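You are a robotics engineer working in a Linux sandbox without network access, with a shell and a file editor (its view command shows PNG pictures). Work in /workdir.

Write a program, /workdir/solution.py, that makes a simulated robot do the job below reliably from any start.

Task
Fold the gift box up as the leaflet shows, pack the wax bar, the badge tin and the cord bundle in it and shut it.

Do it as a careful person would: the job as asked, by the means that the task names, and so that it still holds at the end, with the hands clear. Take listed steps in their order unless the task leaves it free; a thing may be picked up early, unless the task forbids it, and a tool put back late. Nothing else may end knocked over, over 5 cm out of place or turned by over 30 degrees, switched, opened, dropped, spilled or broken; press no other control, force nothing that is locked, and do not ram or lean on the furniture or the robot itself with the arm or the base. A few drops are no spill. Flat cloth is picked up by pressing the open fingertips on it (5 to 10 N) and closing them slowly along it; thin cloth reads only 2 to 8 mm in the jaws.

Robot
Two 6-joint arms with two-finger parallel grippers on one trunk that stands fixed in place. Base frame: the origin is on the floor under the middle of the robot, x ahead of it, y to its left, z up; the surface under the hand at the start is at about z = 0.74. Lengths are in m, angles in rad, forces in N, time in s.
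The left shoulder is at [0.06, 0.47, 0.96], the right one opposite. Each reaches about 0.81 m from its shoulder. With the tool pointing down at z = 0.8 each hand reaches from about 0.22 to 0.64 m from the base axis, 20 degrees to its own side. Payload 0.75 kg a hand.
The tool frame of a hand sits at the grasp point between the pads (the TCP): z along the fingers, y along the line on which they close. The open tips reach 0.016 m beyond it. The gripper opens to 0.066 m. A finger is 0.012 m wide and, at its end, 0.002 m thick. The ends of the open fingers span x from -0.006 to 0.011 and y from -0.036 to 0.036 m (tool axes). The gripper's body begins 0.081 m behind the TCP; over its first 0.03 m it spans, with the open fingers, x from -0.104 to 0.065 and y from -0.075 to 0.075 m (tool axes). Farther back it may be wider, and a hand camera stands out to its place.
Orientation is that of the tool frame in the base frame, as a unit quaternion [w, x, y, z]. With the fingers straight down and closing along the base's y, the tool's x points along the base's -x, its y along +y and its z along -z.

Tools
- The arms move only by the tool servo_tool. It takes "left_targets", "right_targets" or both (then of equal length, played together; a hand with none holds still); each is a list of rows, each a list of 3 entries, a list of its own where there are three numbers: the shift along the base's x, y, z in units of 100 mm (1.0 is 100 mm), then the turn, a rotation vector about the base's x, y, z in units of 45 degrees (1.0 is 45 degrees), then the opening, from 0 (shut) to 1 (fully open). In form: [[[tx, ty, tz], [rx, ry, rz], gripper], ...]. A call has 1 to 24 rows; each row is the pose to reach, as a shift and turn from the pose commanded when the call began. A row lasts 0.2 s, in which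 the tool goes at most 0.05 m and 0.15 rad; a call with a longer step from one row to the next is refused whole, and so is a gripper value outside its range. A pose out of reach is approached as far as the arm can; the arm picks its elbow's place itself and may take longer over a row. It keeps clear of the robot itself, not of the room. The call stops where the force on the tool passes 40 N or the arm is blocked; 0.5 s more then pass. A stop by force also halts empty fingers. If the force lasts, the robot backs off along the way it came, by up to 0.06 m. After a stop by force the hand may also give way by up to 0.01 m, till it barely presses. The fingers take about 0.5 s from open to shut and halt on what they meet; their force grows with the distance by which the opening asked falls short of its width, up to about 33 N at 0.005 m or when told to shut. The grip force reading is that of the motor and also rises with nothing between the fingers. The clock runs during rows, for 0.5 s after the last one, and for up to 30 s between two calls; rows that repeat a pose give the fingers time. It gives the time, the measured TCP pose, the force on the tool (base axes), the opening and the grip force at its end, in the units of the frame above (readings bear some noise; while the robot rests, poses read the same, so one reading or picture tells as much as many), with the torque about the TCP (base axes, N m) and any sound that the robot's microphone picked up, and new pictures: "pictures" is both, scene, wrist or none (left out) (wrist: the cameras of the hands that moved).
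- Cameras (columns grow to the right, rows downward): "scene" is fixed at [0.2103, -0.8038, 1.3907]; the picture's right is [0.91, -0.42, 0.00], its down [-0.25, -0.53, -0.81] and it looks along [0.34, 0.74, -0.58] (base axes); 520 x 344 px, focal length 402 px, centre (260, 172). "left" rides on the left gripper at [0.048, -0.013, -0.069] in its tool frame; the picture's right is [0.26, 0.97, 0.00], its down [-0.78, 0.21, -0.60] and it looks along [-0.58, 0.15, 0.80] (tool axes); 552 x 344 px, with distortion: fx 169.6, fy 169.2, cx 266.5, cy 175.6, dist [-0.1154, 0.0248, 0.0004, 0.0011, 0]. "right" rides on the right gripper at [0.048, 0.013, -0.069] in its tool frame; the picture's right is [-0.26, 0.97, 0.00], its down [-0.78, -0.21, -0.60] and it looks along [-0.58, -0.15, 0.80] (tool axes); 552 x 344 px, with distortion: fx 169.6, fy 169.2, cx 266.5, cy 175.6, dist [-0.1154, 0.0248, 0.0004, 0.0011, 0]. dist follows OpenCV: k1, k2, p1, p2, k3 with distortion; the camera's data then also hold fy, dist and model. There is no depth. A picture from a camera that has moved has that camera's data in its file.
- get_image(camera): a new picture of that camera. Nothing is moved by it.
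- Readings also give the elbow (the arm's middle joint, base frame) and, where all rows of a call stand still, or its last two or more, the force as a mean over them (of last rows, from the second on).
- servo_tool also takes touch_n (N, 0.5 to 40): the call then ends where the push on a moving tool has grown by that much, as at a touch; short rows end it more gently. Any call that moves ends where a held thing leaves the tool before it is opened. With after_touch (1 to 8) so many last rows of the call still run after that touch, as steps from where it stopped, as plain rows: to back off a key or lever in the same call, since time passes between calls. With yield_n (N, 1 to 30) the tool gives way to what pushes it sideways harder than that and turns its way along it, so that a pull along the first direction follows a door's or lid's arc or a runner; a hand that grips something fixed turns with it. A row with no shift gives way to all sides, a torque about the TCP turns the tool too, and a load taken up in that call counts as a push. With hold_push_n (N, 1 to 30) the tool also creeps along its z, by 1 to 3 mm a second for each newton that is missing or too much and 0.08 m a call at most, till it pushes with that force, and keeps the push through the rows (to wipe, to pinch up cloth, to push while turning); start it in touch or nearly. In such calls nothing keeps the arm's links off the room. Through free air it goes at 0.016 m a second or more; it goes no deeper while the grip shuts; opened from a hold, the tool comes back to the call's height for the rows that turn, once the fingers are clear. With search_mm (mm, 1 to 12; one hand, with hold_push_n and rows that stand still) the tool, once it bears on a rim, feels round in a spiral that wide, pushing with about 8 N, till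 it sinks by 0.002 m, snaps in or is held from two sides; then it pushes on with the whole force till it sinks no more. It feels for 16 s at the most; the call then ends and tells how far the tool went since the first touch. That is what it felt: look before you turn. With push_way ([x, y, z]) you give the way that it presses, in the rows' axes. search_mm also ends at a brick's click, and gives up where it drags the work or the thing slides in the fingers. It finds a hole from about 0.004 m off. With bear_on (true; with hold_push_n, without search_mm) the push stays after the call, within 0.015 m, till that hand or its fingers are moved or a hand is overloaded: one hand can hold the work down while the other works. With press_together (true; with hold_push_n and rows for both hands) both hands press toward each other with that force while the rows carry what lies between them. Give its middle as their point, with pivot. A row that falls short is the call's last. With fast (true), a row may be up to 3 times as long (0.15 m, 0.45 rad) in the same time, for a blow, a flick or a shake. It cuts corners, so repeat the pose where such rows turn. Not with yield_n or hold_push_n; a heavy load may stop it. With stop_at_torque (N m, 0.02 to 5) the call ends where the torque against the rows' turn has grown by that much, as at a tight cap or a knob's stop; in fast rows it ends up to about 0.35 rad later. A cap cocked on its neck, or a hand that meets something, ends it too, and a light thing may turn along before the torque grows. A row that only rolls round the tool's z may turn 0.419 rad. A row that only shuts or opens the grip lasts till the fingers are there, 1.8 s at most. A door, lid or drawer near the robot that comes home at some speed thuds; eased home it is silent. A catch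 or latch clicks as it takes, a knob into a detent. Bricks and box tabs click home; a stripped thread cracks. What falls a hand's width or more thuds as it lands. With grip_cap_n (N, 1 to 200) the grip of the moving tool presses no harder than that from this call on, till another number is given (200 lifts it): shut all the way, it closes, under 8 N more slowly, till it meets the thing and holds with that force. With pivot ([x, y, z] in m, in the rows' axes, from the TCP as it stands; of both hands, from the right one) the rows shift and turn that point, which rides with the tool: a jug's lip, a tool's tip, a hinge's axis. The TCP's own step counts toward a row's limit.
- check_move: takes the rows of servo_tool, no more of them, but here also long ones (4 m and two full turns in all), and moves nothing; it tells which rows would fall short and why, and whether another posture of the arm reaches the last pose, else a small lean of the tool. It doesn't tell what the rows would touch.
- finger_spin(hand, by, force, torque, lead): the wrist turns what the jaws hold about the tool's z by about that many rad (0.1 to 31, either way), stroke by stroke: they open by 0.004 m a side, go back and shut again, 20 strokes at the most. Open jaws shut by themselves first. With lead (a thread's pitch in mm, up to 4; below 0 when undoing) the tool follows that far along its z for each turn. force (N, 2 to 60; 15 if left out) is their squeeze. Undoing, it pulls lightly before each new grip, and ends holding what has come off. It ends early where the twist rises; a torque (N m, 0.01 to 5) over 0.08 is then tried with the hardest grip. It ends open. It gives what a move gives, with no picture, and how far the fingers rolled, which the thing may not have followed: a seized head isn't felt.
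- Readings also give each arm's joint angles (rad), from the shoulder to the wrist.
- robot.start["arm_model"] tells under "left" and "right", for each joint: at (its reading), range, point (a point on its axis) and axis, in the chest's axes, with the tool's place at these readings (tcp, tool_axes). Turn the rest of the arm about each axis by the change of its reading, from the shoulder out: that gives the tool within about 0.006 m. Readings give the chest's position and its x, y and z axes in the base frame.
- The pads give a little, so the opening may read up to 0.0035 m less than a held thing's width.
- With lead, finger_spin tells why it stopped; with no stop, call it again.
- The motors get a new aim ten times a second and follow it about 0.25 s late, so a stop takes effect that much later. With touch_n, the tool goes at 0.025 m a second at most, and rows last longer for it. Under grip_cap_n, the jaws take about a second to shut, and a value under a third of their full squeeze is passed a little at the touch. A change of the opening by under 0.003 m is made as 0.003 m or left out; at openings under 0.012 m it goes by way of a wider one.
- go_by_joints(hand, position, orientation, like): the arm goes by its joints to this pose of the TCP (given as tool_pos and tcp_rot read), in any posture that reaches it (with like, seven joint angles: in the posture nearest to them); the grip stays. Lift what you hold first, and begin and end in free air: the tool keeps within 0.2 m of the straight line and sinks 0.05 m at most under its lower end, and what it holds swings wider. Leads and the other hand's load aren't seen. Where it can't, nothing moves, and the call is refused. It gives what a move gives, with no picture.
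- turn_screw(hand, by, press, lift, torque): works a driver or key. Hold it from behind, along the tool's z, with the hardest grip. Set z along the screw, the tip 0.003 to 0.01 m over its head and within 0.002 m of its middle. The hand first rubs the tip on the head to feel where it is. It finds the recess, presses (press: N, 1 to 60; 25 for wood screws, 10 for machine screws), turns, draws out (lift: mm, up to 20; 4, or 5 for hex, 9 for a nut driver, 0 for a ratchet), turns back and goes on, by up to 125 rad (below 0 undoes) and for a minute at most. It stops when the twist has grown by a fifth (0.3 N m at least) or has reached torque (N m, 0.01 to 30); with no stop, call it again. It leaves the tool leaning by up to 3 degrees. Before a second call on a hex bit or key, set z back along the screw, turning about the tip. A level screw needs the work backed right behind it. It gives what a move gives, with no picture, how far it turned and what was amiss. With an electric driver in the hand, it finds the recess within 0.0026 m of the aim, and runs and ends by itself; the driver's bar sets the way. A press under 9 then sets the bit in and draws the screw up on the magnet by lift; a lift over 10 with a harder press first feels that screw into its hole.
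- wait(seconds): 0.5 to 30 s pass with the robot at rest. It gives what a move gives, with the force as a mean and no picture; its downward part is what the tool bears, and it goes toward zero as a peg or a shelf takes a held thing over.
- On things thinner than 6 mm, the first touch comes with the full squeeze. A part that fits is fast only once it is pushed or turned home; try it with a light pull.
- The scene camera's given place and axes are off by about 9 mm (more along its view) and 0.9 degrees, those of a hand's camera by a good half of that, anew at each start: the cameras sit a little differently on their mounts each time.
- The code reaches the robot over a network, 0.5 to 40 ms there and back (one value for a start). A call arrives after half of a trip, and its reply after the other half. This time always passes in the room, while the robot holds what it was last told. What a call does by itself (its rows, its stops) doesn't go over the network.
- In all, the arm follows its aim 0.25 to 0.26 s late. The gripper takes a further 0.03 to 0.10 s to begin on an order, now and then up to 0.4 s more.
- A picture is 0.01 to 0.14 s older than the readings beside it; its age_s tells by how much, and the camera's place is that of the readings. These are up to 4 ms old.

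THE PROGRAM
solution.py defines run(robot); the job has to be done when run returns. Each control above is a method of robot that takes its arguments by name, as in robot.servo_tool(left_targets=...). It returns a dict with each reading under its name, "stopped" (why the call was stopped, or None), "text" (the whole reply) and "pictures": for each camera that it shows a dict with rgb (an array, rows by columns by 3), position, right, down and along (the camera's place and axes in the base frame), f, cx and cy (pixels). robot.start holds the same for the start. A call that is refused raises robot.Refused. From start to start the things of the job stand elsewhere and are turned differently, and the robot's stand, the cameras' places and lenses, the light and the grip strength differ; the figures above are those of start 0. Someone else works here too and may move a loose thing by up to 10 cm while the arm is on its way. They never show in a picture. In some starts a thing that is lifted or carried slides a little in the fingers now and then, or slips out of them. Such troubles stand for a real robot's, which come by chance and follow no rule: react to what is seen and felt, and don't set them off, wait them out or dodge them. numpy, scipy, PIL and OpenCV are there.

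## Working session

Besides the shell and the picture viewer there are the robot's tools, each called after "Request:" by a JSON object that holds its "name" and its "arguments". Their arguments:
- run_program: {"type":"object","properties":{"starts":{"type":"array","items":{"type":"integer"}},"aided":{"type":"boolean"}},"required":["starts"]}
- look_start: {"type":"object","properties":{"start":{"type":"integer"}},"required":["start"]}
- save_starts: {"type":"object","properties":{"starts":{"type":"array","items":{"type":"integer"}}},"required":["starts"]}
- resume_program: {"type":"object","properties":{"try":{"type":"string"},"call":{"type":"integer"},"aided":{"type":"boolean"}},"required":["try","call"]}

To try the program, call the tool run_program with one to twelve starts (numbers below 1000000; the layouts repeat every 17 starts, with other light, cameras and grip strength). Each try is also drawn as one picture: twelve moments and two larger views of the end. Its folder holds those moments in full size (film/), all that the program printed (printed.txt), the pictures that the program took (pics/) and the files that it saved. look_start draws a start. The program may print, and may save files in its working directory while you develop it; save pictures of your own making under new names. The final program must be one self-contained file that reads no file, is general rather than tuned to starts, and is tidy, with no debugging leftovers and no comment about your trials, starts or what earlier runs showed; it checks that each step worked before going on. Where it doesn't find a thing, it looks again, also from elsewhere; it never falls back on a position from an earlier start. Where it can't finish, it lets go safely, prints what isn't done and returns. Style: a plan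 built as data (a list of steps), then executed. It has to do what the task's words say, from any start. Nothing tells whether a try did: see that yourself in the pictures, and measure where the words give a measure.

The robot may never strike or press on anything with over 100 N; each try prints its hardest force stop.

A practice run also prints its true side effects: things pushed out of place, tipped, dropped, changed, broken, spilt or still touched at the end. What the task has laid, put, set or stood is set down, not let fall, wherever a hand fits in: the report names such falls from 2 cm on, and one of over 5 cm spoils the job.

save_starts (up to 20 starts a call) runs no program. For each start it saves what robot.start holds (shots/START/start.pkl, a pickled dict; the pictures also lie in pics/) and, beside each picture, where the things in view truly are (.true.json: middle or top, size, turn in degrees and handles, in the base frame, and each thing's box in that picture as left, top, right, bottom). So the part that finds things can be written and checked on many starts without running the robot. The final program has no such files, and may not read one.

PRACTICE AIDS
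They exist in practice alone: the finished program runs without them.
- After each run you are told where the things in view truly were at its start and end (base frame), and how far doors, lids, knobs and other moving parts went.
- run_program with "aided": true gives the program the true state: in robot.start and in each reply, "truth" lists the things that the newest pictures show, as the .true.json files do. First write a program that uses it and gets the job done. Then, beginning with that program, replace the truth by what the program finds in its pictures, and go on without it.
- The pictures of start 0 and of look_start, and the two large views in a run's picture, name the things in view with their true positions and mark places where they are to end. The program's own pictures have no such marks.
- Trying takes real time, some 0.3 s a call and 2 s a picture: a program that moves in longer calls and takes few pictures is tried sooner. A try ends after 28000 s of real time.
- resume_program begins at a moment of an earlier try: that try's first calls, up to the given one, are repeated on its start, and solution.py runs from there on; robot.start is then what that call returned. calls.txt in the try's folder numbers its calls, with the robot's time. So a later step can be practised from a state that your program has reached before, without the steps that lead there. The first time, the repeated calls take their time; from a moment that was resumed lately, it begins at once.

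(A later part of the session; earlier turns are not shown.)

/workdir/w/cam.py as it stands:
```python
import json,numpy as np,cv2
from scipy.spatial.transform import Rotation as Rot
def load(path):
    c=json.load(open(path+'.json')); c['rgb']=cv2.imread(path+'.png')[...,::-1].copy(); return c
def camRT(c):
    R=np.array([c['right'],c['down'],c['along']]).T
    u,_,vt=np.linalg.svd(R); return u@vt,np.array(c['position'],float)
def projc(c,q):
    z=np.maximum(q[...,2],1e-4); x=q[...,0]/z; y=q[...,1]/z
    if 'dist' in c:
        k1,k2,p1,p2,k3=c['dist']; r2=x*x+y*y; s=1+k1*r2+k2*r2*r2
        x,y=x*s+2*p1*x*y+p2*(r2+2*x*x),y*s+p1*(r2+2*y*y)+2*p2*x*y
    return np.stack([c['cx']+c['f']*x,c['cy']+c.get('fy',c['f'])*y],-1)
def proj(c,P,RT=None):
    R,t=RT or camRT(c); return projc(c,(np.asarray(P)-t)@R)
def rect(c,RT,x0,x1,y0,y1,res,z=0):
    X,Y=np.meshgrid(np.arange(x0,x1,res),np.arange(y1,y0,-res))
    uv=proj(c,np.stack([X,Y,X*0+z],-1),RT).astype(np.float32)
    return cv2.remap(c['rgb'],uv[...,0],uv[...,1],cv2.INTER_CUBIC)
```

View /workdir/w/a.png

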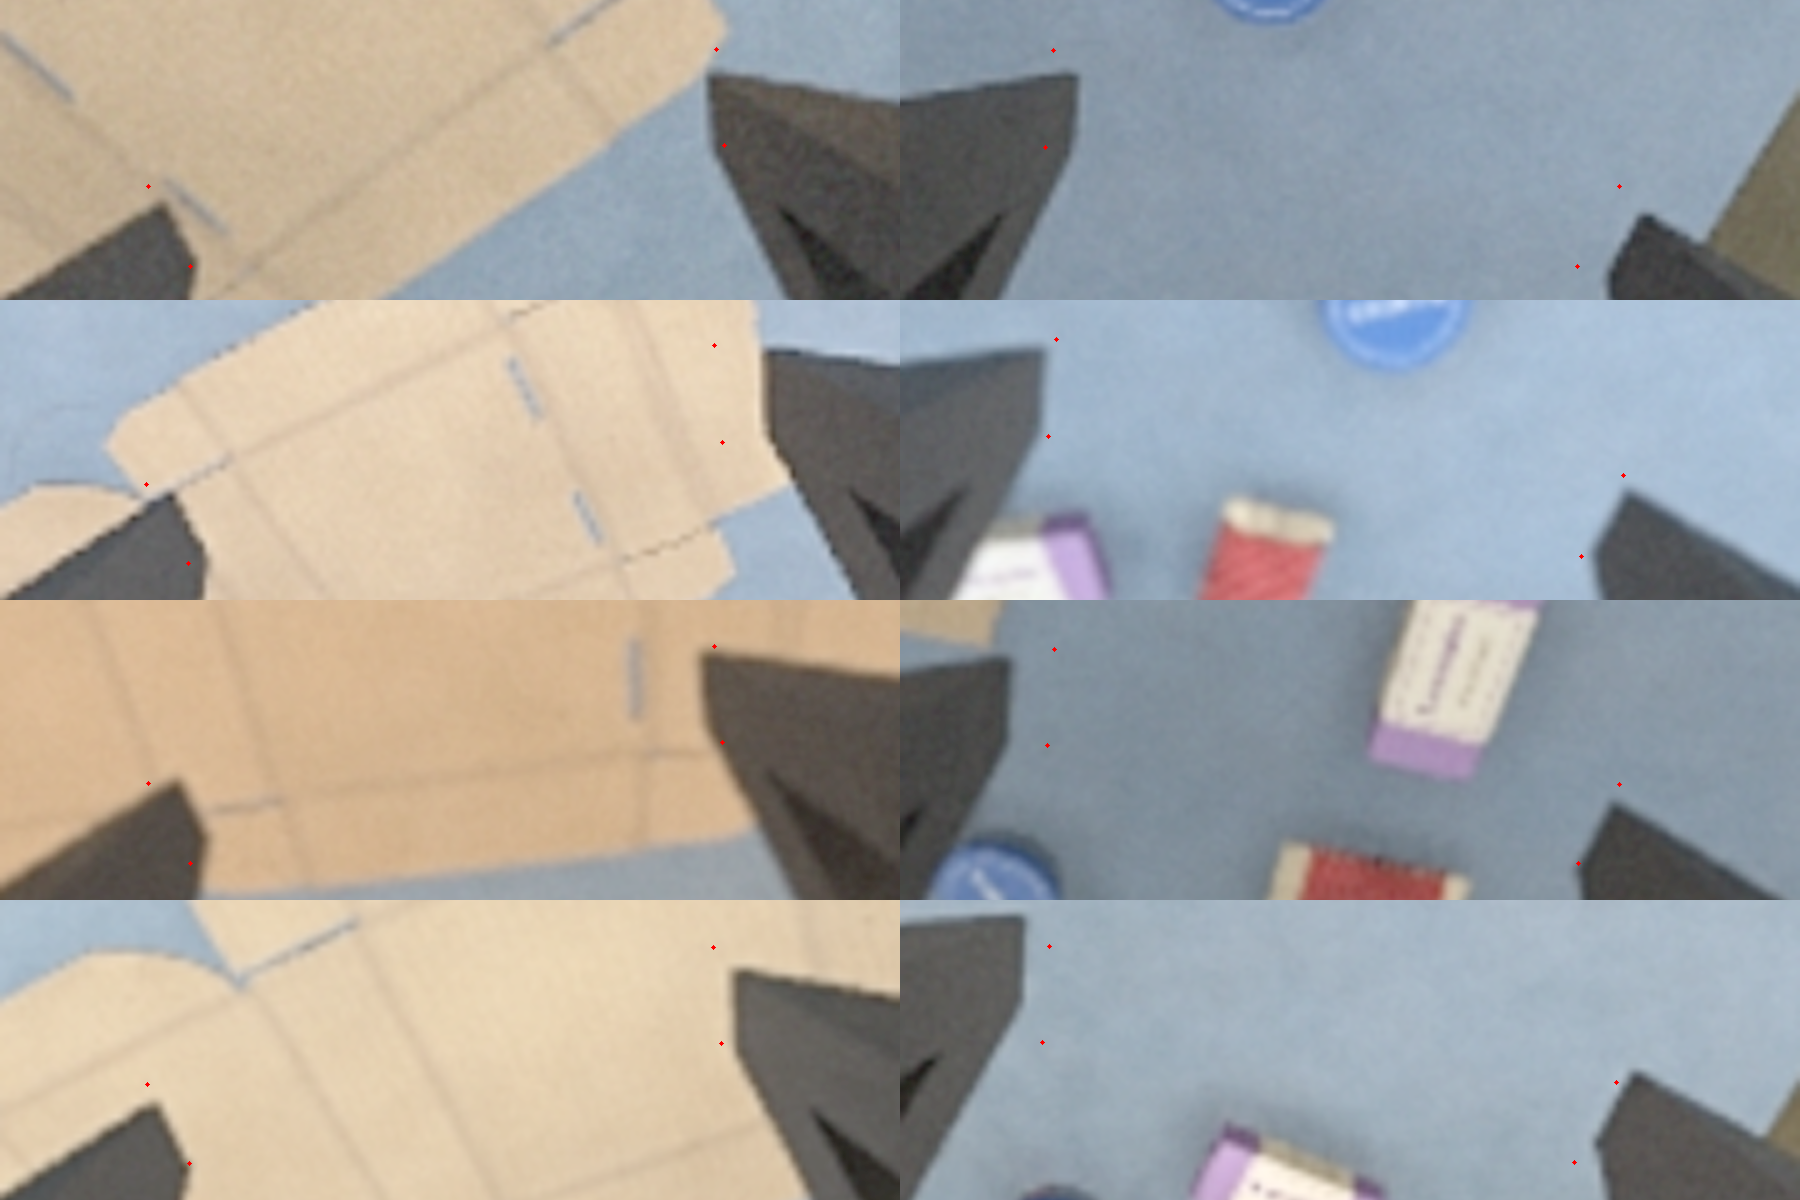

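```bash
cd /workdir; mkdir -p exp; cat > exp/lib0.py <<'EOF'
import numpy as np, pickle, cv2, time
from scipy.spatial.transform import Rotation as Rot
np.set_printoptions(precision=1,suppress=True,linewidth=200)
def q2R(q): return Rot.from_quat([q[1],q[2],q[3],q[0]]).as_matrix()
DOWN=np.diag([-1.,1,-1])
def Rz(a): return Rot.from_euler('z',a,degrees=True).as_matrix()
def Ry(a): return Rot.from_euler('y',a,degrees=True).as_matrix()
def Rx(a): return Rot.from_euler('x',a,degrees=True).as_matrix()
def A(*a): return np.array(a,float)
SHORT={'back wall':'BW','right back ear':'RBE','left back ear':'LBE','lid':'LID','right side':'RS','left side':'LS','right lid wing':'RW','left lid wing':'LW','front wall':'FW','right front ear':'RFE','left front ear':'LFE','wall top':'WT','inner wall':'IW','lid flap':'FL'}
class Bot:
    def __init__(s,robot):
        s.r=robot; s.last=robot.start; s.log=[]; s.n=0
        s.cmd={h:list(s.pose(h)) for h in('left','right')}
        s.g={h:min(1,s.last[h+'_gripper_width']/0.0659) for h in('left','right')}
        s.note(robot.start,'start')
        s.setbox()
    def setbox(s):
        T=s.truth(); b=T['gift box']; s.b=A(*b['centre'][:2],0.74); s.B=Rz(b['yaw'])
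    def truth(s): return {t['name']:t for t in s.last.get('truth',[])}
    def W(s,x,y,z): return s.b+s.B@A(x,y,z)/1e3
    def L(s,p): return s.B.T@(p-s.b)*1e3
    def pose(s,h): return np.array(s.last[h+'_tool_pos']),q2R(s.last[h+'_tcp_rot'])
    def note(s,r,tag):
        s.last=r
        d={k:v for k,v in r.items() if k!='pictures'}; d['tag']=tag; d['cmd']={h:list(v) for h,v in s.cmd.items()}; d['pictures']={}
        for c,p in r.get('pictures',{}).items():
            f=f'my_{s.n:03d}_{c}.png'; cv2.imwrite(f,p['rgb'][...,::-1]); d['pictures'][c]={**{k:v for k,v in p.items() if k!='rgb'},'file':f}
        s.log.append(d); pickle.dump(s.log,open('log.pkl','wb')); s.n+=1
    def show(s,h,tag=''):
        r=s.last; p,R=s.pose(h); T=s.truth()
        ang=' '.join(f"{SHORT[n[9:]]}={t['now']:.0f}" for n,t in T.items() if n[9:] in SHORT and abs(t['now'])>0.6)
        b=T.get('gift box')
        bs=f"box {s.L(A(*b['centre']))} y{b['yaw']:.0f} t{b['tilt']}" if b else ''
        extra=[l for l in r['text'].split('\n') if not l.startswith(('t:','left_','right_','chest','truth','left joints','right joints'))]
        print(f"#{s.n-1} {tag} t{r['t']} {h[0]} tip{s.L(p+R@A(0,0,.016))} err{s.B.T@(p-s.cmd[h][0])*1e3} F{s.B.T@A(*r[h+'_ft_force'])} w{r[h+'_gripper_width']*1e3:.1f} gf{r[h+'_grip_force']} | {bs} {ang}",r['stopped'] or '',*extra)
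    def path(s,h,way,v=0.04,w=0.12,pic=None,tag='',hold=0,**k):
        p0,R0=s.cmd[h]; pts=[]; pa,Ra,ga=p0,R0,s.g[h]
        for p,R,g in way:
            p=pa if p is None else np.array(p,float); R=Ra if R is None else R; g=ga if g is None else g
            rv=Rot.from_matrix(R@Ra.T).as_rotvec()
            n=int(max(np.linalg.norm(p-pa)/v,np.linalg.norm(rv)/w))+1
            for i in range(1,n+1): pts.append((pa+(p-pa)*i/n,Rot.from_rotvec(rv*i/n).as_matrix()@Ra,ga+(g-ga)*i/n))
            pa,Ra,ga=p,R,g
        pts+=[pts[-1]]*hold
        while pts:
            ch,pts=pts[:24],pts[24:]; p0,R0=s.cmd[h]
            rows=[[list((p-p0)*10),list(Rot.from_matrix(R@R0.T).as_rotvec()/(np.pi/4)),float(np.clip(g,0,1))] for p,R,g in ch]
            r=s.r.servo_tool(**{h+'_targets':rows},pictures=(pic if not pts and pic else 'none'),**k)
            s.cmd[h]=[ch[-1][0],ch[-1][1]]; s.g[h]=ch[-1][2]
            s.last=r
            bad=r['stopped'] or 'out of reach' in r['text']
            if bad or 'hold_push_n' in k: s.cmd[h]=list(s.pose(h))
            s.note(r,tag)
            if bad: break
        s.show(h,tag); return r
    def go(s,h,p,R=None,g=None,**k): return s.path(h,[(p,R,g)],**k)
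    def tip(s,xyz,R,off=(0,0,16)):
        return s.W(*xyz)-R@A(*off)/1e3
EOF
cat > exp/e1.py <<'EOF'
def run(robot):
    s=Bot(robot); h='right'
    R=s.B@Rz(-90)@DOWN   # tool y along box +X
    print(R.round(2))
    s.go(h,s.tip((100,0,60),R),R,1,pic='both',tag='high')
    s.go(h,s.tip((100,0,15),R),R,1,pic='wrist',tag='hover')
    s.go(h,s.tip((100,0,-15),R),R,1,pic='wrist',tag='touch',touch_n=5,v=0.003)
    s.go(h,None,tag='still')
    for i in range(3): s.go(h,s.cmd[h][0]-A(0,0,.002),tag='press',pic='wrist' if i==2 else None)
    s.go(h,None,None,0,tag='close',grip_cap_n=6,pic='wrist')
    p,_=s.cmd[h]; w=s.last['right_gripper_width']; off=A(0,-w/2,.016); piv=p+R@off
    for a in (5,10,15,25,35,45):
        R2=s.B@Ry(-a)@s.B.T@R
        s.go(h,piv-R2@off,R2,tag=f'rot{a}',w=0.04,pic='both' if a in(15,45) else None)
    s.go(h,None,None,1,tag='open')
    s.go(h,s.cmd[h][0]+s.B@A(-.03,0,.08),tag='up',pic='both')
EOF
cat exp/lib0.py exp/e1.py > solution.py
```

```text
(no output)
```

Request:
{"name": "run_program", "arguments": {"starts": [0], "aided": true}}

```text
start 0: the program ran to its end; ended at 23 s after 16 calls; force stops 0; side effects: none; picture: runs/003_start0/film.png
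truly, at the start (base frame, m): gift box middle [0.423, -0.214, 0.741], turned 26.0 degrees; wax bar middle [0.605, 0.078, 0.749], turned -110.0 degrees; gift box inside top [0.422, -0.213, 0.743], turned 26.0 degrees; badge tin middle [0.432, 0.215, 0.749], turned -55.0 degrees; cord bundle middle [0.718, 0.209, 0.749], turned 79.0 degrees; gift box back wall middle [0.376, -0.118, 0.741], turned to -0.0 degrees (shut 90.0, open 0.0); gift box right back ear middle [0.468, -0.074, 0.741], turned to 0.0 degrees (shut 90.0, open 0.0); gift box left back ear middle [0.284, -0.162, 0.741], turned to 0.0 degrees (shut 90.0, open 0.0); gift box lid middle [0.332, -0.026, 0.741], turned to 0.0 degrees (shut 90.0, open 0.0); gift box right side middle [0.515, -0.17, 0.741], turned to -0.0 degrees (shut 90.0, open 0.0); gift box left side middle [0.33, -0.258, 0.741], turned to -0.0 degrees (shut 90.0, open 0.0); gift box right lid wing middle [0.414, 0.017, 0.741], turned to 0.0 degrees (shut 90.0, open 0.0); gift box left lid wing middle [0.248, -0.062, 0.741], turned to 0.0 degrees (shut 90.0, open 0.0); gift box front wall middle [0.469, -0.311, 0.741], turned to -0.0 degrees (shut 90.0, open 0.0); gift box right front ear middle [0.561, -0.267, 0.741], turned to -0.0 degrees (shut 90.0, open 0.0); gift box left front ear middle [0.377, -0.355, 0.741], turned to -0.0 degrees (shut 90.0, open 0.0)
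truly, at the end (base frame, m): gift box middle [0.405, -0.223, 0.741], turned 25.0 degrees; wax bar middle [0.605, 0.078, 0.749], turned -110.0 degrees; gift box inside top [0.404, -0.221, 0.743], turned 25.0 degrees; badge tin middle [0.432, 0.215, 0.749], turned -55.0 degrees; cord bundle middle [0.718, 0.209, 0.749], turned 79.0 degrees; gift box right side middle [0.498, -0.18, 0.742], turned to 0.0 degrees (shut 90.0, open 0.0); gift box right back ear middle [0.452, -0.083, 0.742], turned to 0.2 degrees (shut 90.0, open 0.0); gift box right front ear middle [0.543, -0.277, 0.742], turned to 0.2 degrees (shut 90.0, open 0.0); gift box back wall middle [0.36, -0.125, 0.742], turned to 0.0 degrees (shut 90.0, open 0.0); gift box front wall middle [0.45, -0.32, 0.742], turned to 0.0 degrees (shut 90.0, open 0.0); gift box wall top middle [0.463, -0.346, 0.742], turned to -0.0 degrees (shut 90.0, open 0.0); gift box left side middle [0.312, -0.266, 0.742], turned to 0.0 degrees (shut 90.0, open 0.0); gift box inner wall middle [0.475, -0.372, 0.742], turned to 0.0 degrees (shut 90.0, open 0.0); gift box left back ear middle [0.268, -0.169, 0.742], turned to 0.0 degrees (shut 90.0, open 0.0); gift box left front ear middle [0.358, -0.363, 0.742], turned to 0.0 degrees (shut 90.0, open 0.0); gift box right lid wing middle [0.398, 0.009, 0.742], turned to 0.0 degrees (shut 90.0, open 0.0)
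truly, parts that move: gift box back wall turns from 90 (shut) to 0 (open) degrees: -0 at the start, -0 to -0 on the way, 0 at the end; gift box right back ear turns from 90 (shut) to 0 (open) degrees: 0 at the start, 0 to 0.2 on the way, 0.2 at the end; gift box left back ear turns from 90 (shut) to 0 (open) degrees: 0 at the start, 0 to 0 on the way, 0 at the end; gift box lid turns from 90 (shut) to 0 (open) degrees: 0 at the start, 0 to 0 on the way, -0 at the end; gift box right side turns from 90 (shut) to 0 (open) degrees: -0 at the start, -0 to -0 on the way, 0 at the end; gift box left side turns from 90 (shut) to 0 (open) degrees: -0 at the start, -0 to -0 on the way, 0 at the end; gift box right lid wing turns from 90 (shut) to 0 (open) degrees: 0 at the start, 0 to 0 on the way, 0 at the end; gift box left lid wing turns from 90 (shut) to 0 (open) degrees: 0 at the start, 0 to 0 on the way, 0 at the end
[[-0.4  0.9  0. ]
 [ 0.9  0.4  0. ]
 [ 0.   0.  -1. ]]
#1 high t2.6 r tip[92.4  0.5 59.2] err[-7.5  0.8 -0.8] F[-8.9 -0.8  0.7] w65.9 gf0.1 | box [0. 0. 1.] y26 t0  
#2 hover t3.5 r tip[97.3  0.9 19.8] err[-2.7  1.2  4.8] F[-1.1  0.1  1.9] w65.9 gf0.2 | box [0. 0. 1.] y26 t0  
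#3 touch t5.8 r tip[94.7  0.3  3.7] err[0. 0. 0.] F[-3.2 -0.4 -0.7] w65.9 gf0.1 | box [-0.9  0.4  2. ] y26 t0  stopped in row 9 (right hand): the force on the tool changed by as much as was asked; the commanded pose now lies on the row's line, as far along as the tool got stopped in row 9 (right hand): the force on the tool changed by as much as was asked; the commanded pose now lies on the row's line, as far along as the tool got
#4 still t6.5 r tip[95.   0.3  3.7] err[0.2 0.  0. ] F[4.2 0.6 0.2] w65.9 gf0.1 | box [-0.9  0.4  2. ] y26 t0  
#5 press t7.3 r tip[95.8  0.4  3.6] err[1.  0.1 1.9] F[ 2.3 -0.   0.2] w65.9 gf0.0 | box [-0.9  0.4  2. ] y26 t0  
#6 press t8.0 r tip[96.2  0.3  3.5] err[1.3 0.  3.8] F[-1.7 -1.3  0.7] w65.9 gf0.0 | box [-0.9  0.4  2. ] y26 t0  
#7 press t8.7 r tip[96.7  0.5  3.5] err[1.9 0.2 5.8] F[-1.4  0.8  4.3] w65.9 gf0.1 | box [-0.9  0.4  1. ] y26 t0  
#8 close t13.4 r tip[97.3  0.1  2.8] err[ 2.4 -0.2  5.1] F[-1.5 -0.1  2.8] w0.0 gf0.1 | box [ 3.1 -0.4  2. ] y26 t0  
#9 rot5 t14.6 r tip[97.7  0.6  2. ] err[ 2.7 -0.1  4.3] F[4.  0.9 4.4] w0.0 gf1.3 | box [ 3.1 -0.4  1. ] y26 t0  
#10 rot10 t15.7 r tip[97.7  1.   1.5] err[2.7 0.3 3.7] F[5.3 0.8 4.2] w0.0 gf0.9 | box [ 3.1 -0.4  1. ] y26 t0  
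#11 rot15 t16.8 r tip[98.3  1.2  0.8] err[3.4 0.5 3. ] F[4.5 0.8 4.2] w0.0 gf0.7 | box [ 3.1 -0.4  2. ] y26 t0  
#12 rot25 t18.4 r tip[98.7  1.4  0.2] err[3.8 0.7 2.5] F[4.7 2.1 1.9] w0.0 gf0.1 | box [ 3.1 -0.4  1. ] y26 t0  
#13 rot35 t19.9 r tip[100.6  -1.8   2.4] err[ 5.5 -2.5  4.6] F[ 5.2 -0.2 -0.4] w0.0 gf0.1 | box [2.2 0.  1. ] y26 t0  
#14 rot45 t20.8 r tip[101.3  -2.1   3. ] err[0. 0. 0.] F[4.1 0.2 0.3] w0.0 gf0.0 | box [2.2 0.  1. ] y26 t0   right hand out of reach, approached as far as the arm can: row 2 (row 2: joint 6 at its end (1 is at the shoulder); short by 0.003 m and 0.052 rad)
#15 open t22.3 r tip[114.2  -1.6  23.3] err[12.3  0.4 19.9] F[0.8 0.1 9.7] w64.8 gf0.1 | box [-8.9 -0.1  2. ] y26 t0  
#16 up t23.4 r tip[70.2 -2.3 76.4] err[-1.  -0.1 -6.5] F[ 4.5  0.3 -3.5] w65.9 gf0.0 | box [-20.1  -0.2   1. ] y25 t0
```

```bash
cd /workdir; d=$(ls -d runs/* | tail -1); ls $d; cat $d/printed.txt
```

```text
calls.txt
film
film.png
log.pkl
my_000_left.png
my_000_right.png
my_000_scene.png
my_001_right.png
my_001_scene.png
my_002_right.png
my_003_right.png
my_007_right.png
my_008_right.png
my_011_right.png
my_011_scene.png
my_014_right.png
my_014_scene.png
my_016_right.png
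my_016_scene.png
pics
printed.txt
solution.py
[[-0.4  0.9  0. ]
 [ 0.9  0.4  0. ]
 [ 0.   0.  -1. ]]
#1 high t2.6 r tip[92.4  0.5 59.2] err[-7.5  0.8 -0.8] F[-8.9 -0.8  0.7] w65.9 gf0.1 | box [0. 0. 1.] y26 t0  
#2 hover t3.5 r tip[97.3  0.9 19.8] err[-2.7  1.2  4.8] F[-1.1  0.1  1.9] w65.9 gf0.2 | box [0. 0. 1.] y26 t0  
#3 touch t5.8 r tip[94.7  0.3  3.7] err[0. 0. 0.] F[-3.2 -0.4 -0.7] w65.9 gf0.1 | box [-0.9  0.4  2. ] y26 t0  stopped in row 9 (right hand): the force on the tool changed by as much as was asked; the commanded pose now lies on the row's line, as far along as the tool got stopped in row 9 (right hand): the force on the tool changed by as much as was asked; the commanded pose now lies on the row's line, as far along as the tool got
#4 still t6.5 r tip[95.   0.3  3.7] err[0.2 0.  0. ] F[4.2 0.6 0.2] w65.9 gf0.1 | box [-0.9  0.4  2. ] y26 t0  
#5 press t7.3 r tip[95.8  0.4  3.6] err[1.  0.1 1.9] F[ 2.3 -0.   0.2] w65.9 gf0.0 | box [-0.9  0.4  2. ] y26 t0  
#6 press t8.0 r tip[96.2  0.3  3.5] err[1.3 0.  3.8] F[-1.7 -1.3  0.7] w65.9 gf0.0 | box [-0.9  0.4  2. ] y26 t0  
#7 press t8.7 r tip[96.7  0.5  3.5] err[1.9 0.2 5.8] F[-1.4  0.8  4.3] w65.9 gf0.1 | box [-0.9  0.4  1. ] y26 t0  
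#8 close t13.4 r tip[97.3  0.1  2.8] err[ 2.4 -0.2  5.1] F[-1.5 -0.1  2.8] w0.0 gf0.1 | box [ 3.1 -0.4  2. ] y26 t0  
#9 rot5 t14.6 r tip[97.7  0.6  2. ] err[ 2.7 -0.1  4.3] F[4.  0.9 4.4] w0.0 gf1.3 | box [ 3.1 -0.4  1. ] y26 t0  
#10 rot10 t15.7 r tip[97.7  1.   1.5] err[2.7 0.3 3.7] F[5.3 0.8 4.2] w0.0 gf0.9 | box [ 3.1 -0.4  1. ] y26 t0  
#11 rot15 t16.8 r tip[98.3  1.2  0.8] err[3.4 0.5 3. ] F[4.5 0.8 4.2] w0.0 gf0.7 | box [ 3.1 -0.4  2. ] y26 t0  
#12 rot25 t18.4 r tip[98.7  1.4  0.2] err[3.8 0.7 2.5] F[4.7 2.1 1.9] w0.0 gf0.1 | box [ 3.1 -0.4  1. ] y26 t0  
#13 rot35 t19.9 r tip[100.6  -1.8   2.4] err[ 5.5 -2.5  4.6] F[ 5.2 -0.2 -0.4] w0.0 gf0.1 | box [2.2 0.  1. ] y26 t0  
#14 rot45 t20.8 r tip[101.3  -2.1   3. ] err[0. 0. 0.] F[4.1 0.2 0.3] w0.0 gf0.0 | box [2.2 0.  1. ] y26 t0   right hand out of reach, approached as far as the arm can: row 2 (row 2: joint 6 at its end (1 is at the shoulder); short by 0.003 m and 0.052 rad)
#15 open t22.3 r tip[114.2  -1.6  23.3] err[12.3  0.4 19.9] F[0.8 0.1 9.7] w64.8 gf0.1 | box [-8.9 -0.1  2. ] y26 t0  
#16 up t23.4 r tip[70.2 -2.3 76.4] err[-1.  -0.1 -6.5] F[ 4.5  0.3 -3.5] w65.9 gf0.0 | box [-20.1  -0.2   1. ] y25 t0  
```

```bash
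cd /workdir; cat > w/mont.py <<'EOF'
import sys,cv2,numpy as np,glob
# usage: mont.py run cols scale names...
run=sys.argv[1]; d=sorted(glob.glob('/workdir/runs/*'))[-1] if run=='L' else glob.glob(f'/workdir/runs/{int(run):03d}_*')[0]
cols=int(sys.argv[2]); sc=float(sys.argv[3]); ims=[]
names=sys.argv[4:]
fs=[]
for n in names:
    if n in('r','l','s','w'): fs+=sorted(f for f in glob.glob(d+'/my_*.png') if f.split('_')[-1][0] in (n if n!='w' else 'rl'))
    elif n[0]=='f': fs+=glob.glob(d+f'/film/{int(n[1:]):02d}_*.png')
    else: fs+=glob.glob(d+f'/my_{int(n[:-1]):03d}_{n[-1]}*.png')
for f in fs:
    im=cv2.imread(f)
    if im.shape[0]!=344: im=cv2.resize(im,(int(im.shape[1]*344/im.shape[0]),344),interpolation=cv2.INTER_AREA)
    o=np.zeros((344,552,3),np.uint8); o[:,:im.shape[1]]=im[:,:552]
    o=cv2.resize(o,None,fx=sc,fy=sc,interpolation=cv2.INTER_CUBIC if sc>1 else cv2.INTER_AREA)
    cv2.putText(o,f.split('/')[-1][:-4].replace('my_',''),(4,14),0,.5,(0,255,255),1); ims.append(o)
while len(ims)%cols: ims.append(ims[0]*0)
cv2.imwrite('/workdir/w/a.png',np.vstack([np.hstack(ims[i:i+cols]) for i in range(0,len(ims),cols)]))
EOF
python3 w/mont.py L 2 1.3 1r 2r 7r 8r 11s 14s
```

```text
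(no output)
```

View /workdir/w/a.png

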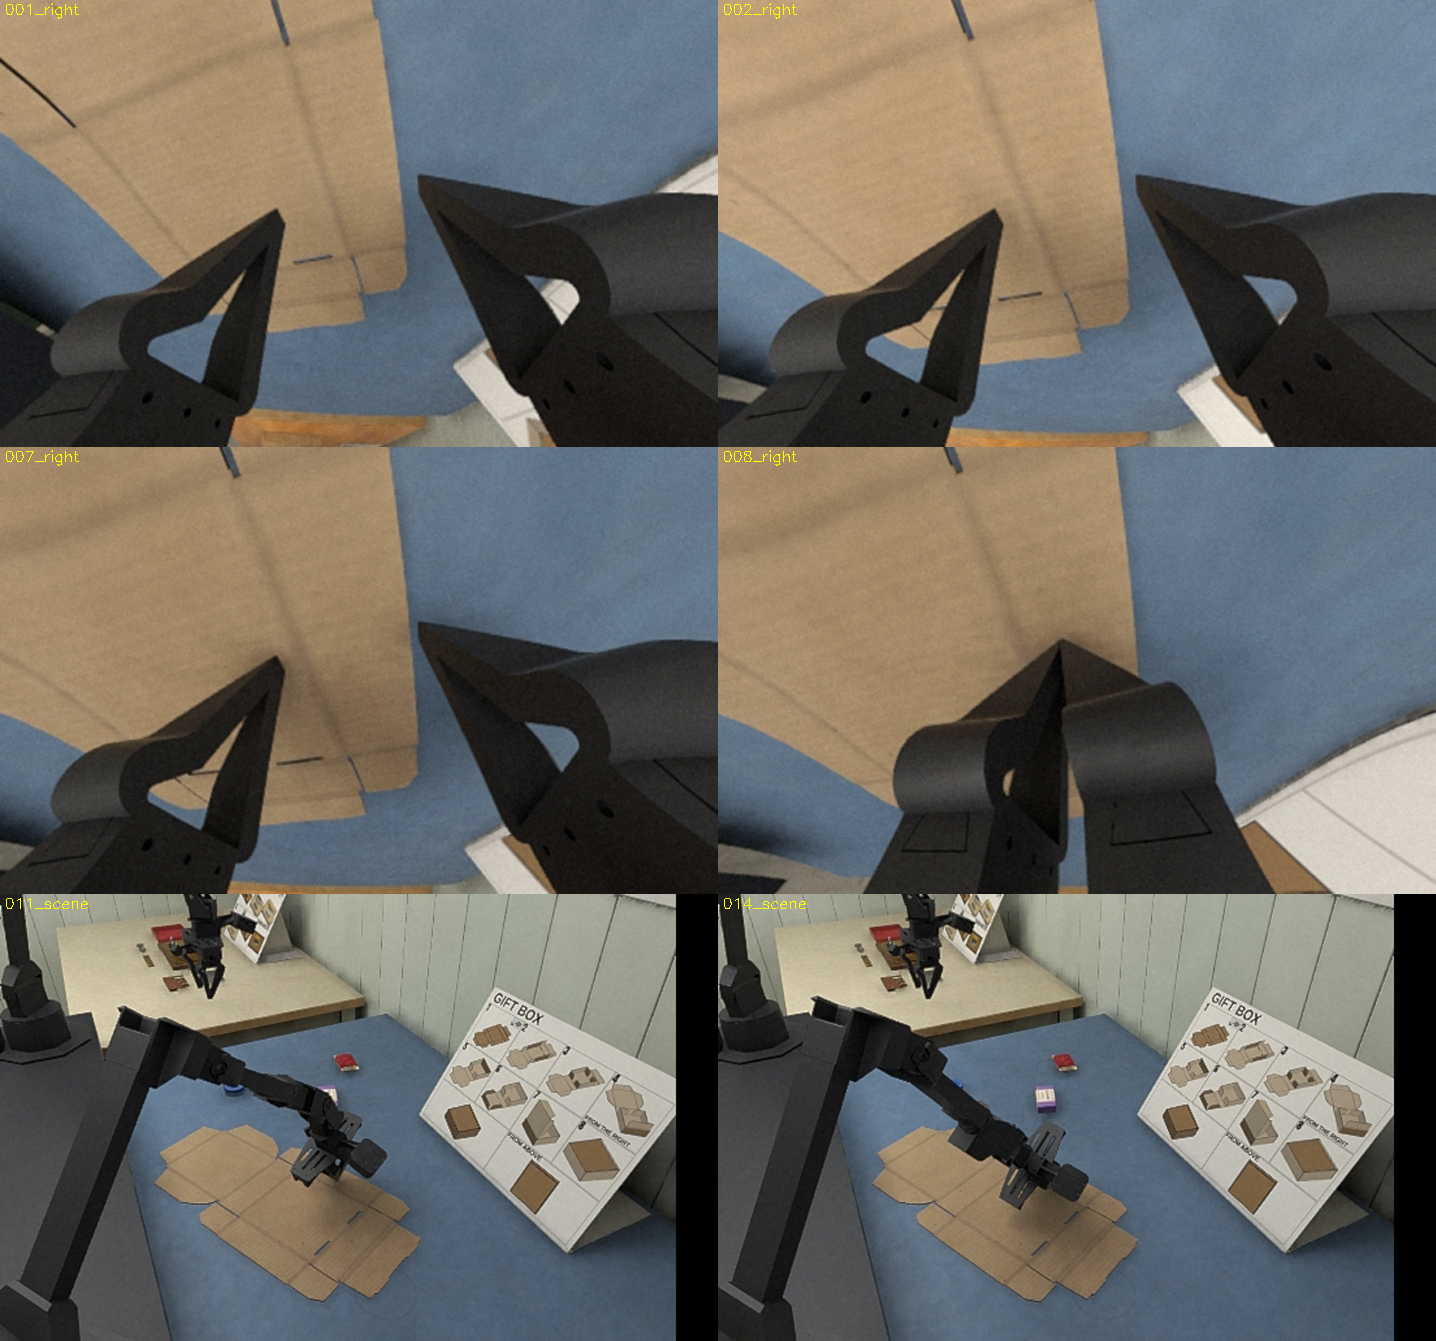

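```bash
cd /workdir/w; cat > f2.py <<'EOF'
# bundle-fit the fingertip wireframe over all saved starts
from cam import *
import pickle
from scipy.optimize import least_squares
from scipy.ndimage import map_coordinates
def nominal(h):
    s=1 if h=='right' else -1
    R=np.array([[-0.256*s,0.9666,0],[-0.775,-0.2055*s,-0.598],[-0.578,-0.1535*s,0.802]]).T
    u,_,vt=np.linalg.svd(R); return u@vt,np.array([48,12.6*s,-69.5])
def wire(g,w,sg):
    a=np.array([g[0],g[1],16]); b=np.array([g[2],0,16]); a0=np.array([g[0],0,16])
    d1=np.array([g[3],g[4],-1]); d2=np.array([g[5],g[6],-1])
    P=[];E=[]
    for t in np.arange(3,26,2.): P.append(a+d1*t);E.append(d1)
    for t in (.25,.4,.6,.75): P.append(a0+(b-a0)*t);E.append(a0-b)
    for t in np.arange(3,36,3.): P.append(b+d2*t);E.append(-d2)
    P=np.array(P);E=np.array(E);P[:,1]+=w/2
    return P*[1,sg,1],E*[1,sg,1]*sg
views=[]
for s in range(17):
    d=pickle.load(open(f'../shots/{s}/start.pkl','rb'))
    for h in['right','left']: views.append((h,d['pictures'][h],d[h+'_gripper_width']*1e3))
g=np.array([7,1.0,-2.5,.2,.5,-.2,0]); X=np.zeros((len(views),6))
def pr(v,g,x):
    h,c,w=v; R,t=nominal(h); P,E=map(np.vstack,zip(wire(g,w,1),wire(g,w,-1)))
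    RT=(Rot.from_rotvec(x[:3]).as_matrix()@R,t+x[3:]); uv=proj(c,P,RT); T=proj(c,P+E*.1,RT)-uv; T/=np.linalg.norm(T,axis=1)[:,None]
    return uv,np.stack([T[:,1],-T[:,0]],1)
for rng in(16,12,8,4,3,2):
    M=[]
    for v,x in zip(views,X):
        uv,n=pr(v,g,x); o=np.arange(-rng,rng+.01,.25); G=uv[:,None]+n[:,None]*o[None,:,None]
        I=cv2.GaussianBlur(v[1]['rgb'].astype(np.float32),(0,0),.7).max(2)
        f=lambda G:map_coordinates(I,[G[...,1],G[...,0]],order=1)
        a,b=f(G+n[:,None]),f(G-n[:,None]); gr=abs(a-b)*(np.minimum(f(G+2.5*n[:,None]),f(G-2.5*n[:,None]))<75); j=gr.argmax(1)
        M.append((uv+n*o[j][:,None],n,gr.max(1)>20))
    def res(z):
        g=z[:7];X=z[7:].reshape(-1,6)
        return np.concatenate([np.r_[((pr(v,g,x)[0]-m[0])*m[1]).sum(1)*m[2],x[:3]/.009*.2,x[3:]/3*.2] for v,x,m in zip(views,X,M)]+[[(g[0]+g[2])/2-2.5]])
    import scipy.sparse as sp
    n1=len(M[0][0])+6; S=np.zeros((n1*len(views)+1,7+6*len(views)));S[:,:7]=1
    for i in range(len(views)):S[i*n1:(i+1)*n1,7+6*i:13+6*i]=1
    r=least_squares(res,np.r_[g,X.ravel()],jac_sparsity=S,loss='soft_l1',f_scale=.3,x_scale=np.r_[[1,1,1,.05,.05,.05,.05],np.tile([.01]*3+[1]*3,len(views))],max_nfev=40)
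    g=r.x[:7];X=r.x[7:].reshape(-1,6); print(rng,g.round(3),np.median(abs(r.fun)).round(3),np.percentile(abs(r.fun),90).round(2))
print('mean',np.degrees(X[:,:3].mean(0)).round(2),X[:,3:].mean(0).round(2),'sd',np.degrees(X[:,:3].std(0)).round(2),X[:,3:].std(0).round(2)); print(X[:8,3:].round(1))
out=[]
for v,x in list(zip(views,X))[:4]:
    im=cv2.resize(v[1]['rgb'][100:260,130:420],None,fx=3,fy=3,interpolation=cv2.INTER_CUBIC)
    for u in pr(v,g,x)[0]: cv2.circle(im,tuple(((u-[130,100]+.5)*3).astype(int)),1,(255,0,0),-1)
    out.append(im)
cv2.imwrite('a.png',np.vstack([np.hstack(out[:2]),np.hstack(out[2:])])[...,::-1])
EOF
python3 f2.py
```

```text
16 [ 6.993  4.177 -2.09   0.207  0.413 -0.351  0.089] 0.148 0.45
12 [ 7.293  2.385 -2.275  0.208  0.417 -0.343  0.091] 0.134 0.38
8 [ 7.312  2.192 -2.305  0.208  0.413 -0.346  0.091] 0.138 0.38
4 [ 7.271  2.333 -2.303  0.209  0.413 -0.346  0.091] 0.154 0.36
3 [ 7.261  2.478 -2.285  0.209  0.414 -0.349  0.093] 0.155 0.34
2 [ 7.333  2.143 -2.33   0.21   0.411 -0.343  0.09 ] 0.166 0.34
mean [-0.18 -0.03 -0.25] [-0.04  0.72 -0.  ] sd [0.41 0.35 0.78] [3.45 3.35 5.9 ]
[[ 3.2  1.1 -3.2]
 [ 0.  -2.7 -0.1]
 [ 0.1 -3.9  2.8]
 [-2.2 -0.6  1.7]
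 [ 3.3 -0.9 -8.7]
 [-1.3  2.   5. ]
 [ 1.5 -1.7  1.4]
 [-5.6  1.9  3.4]]
```

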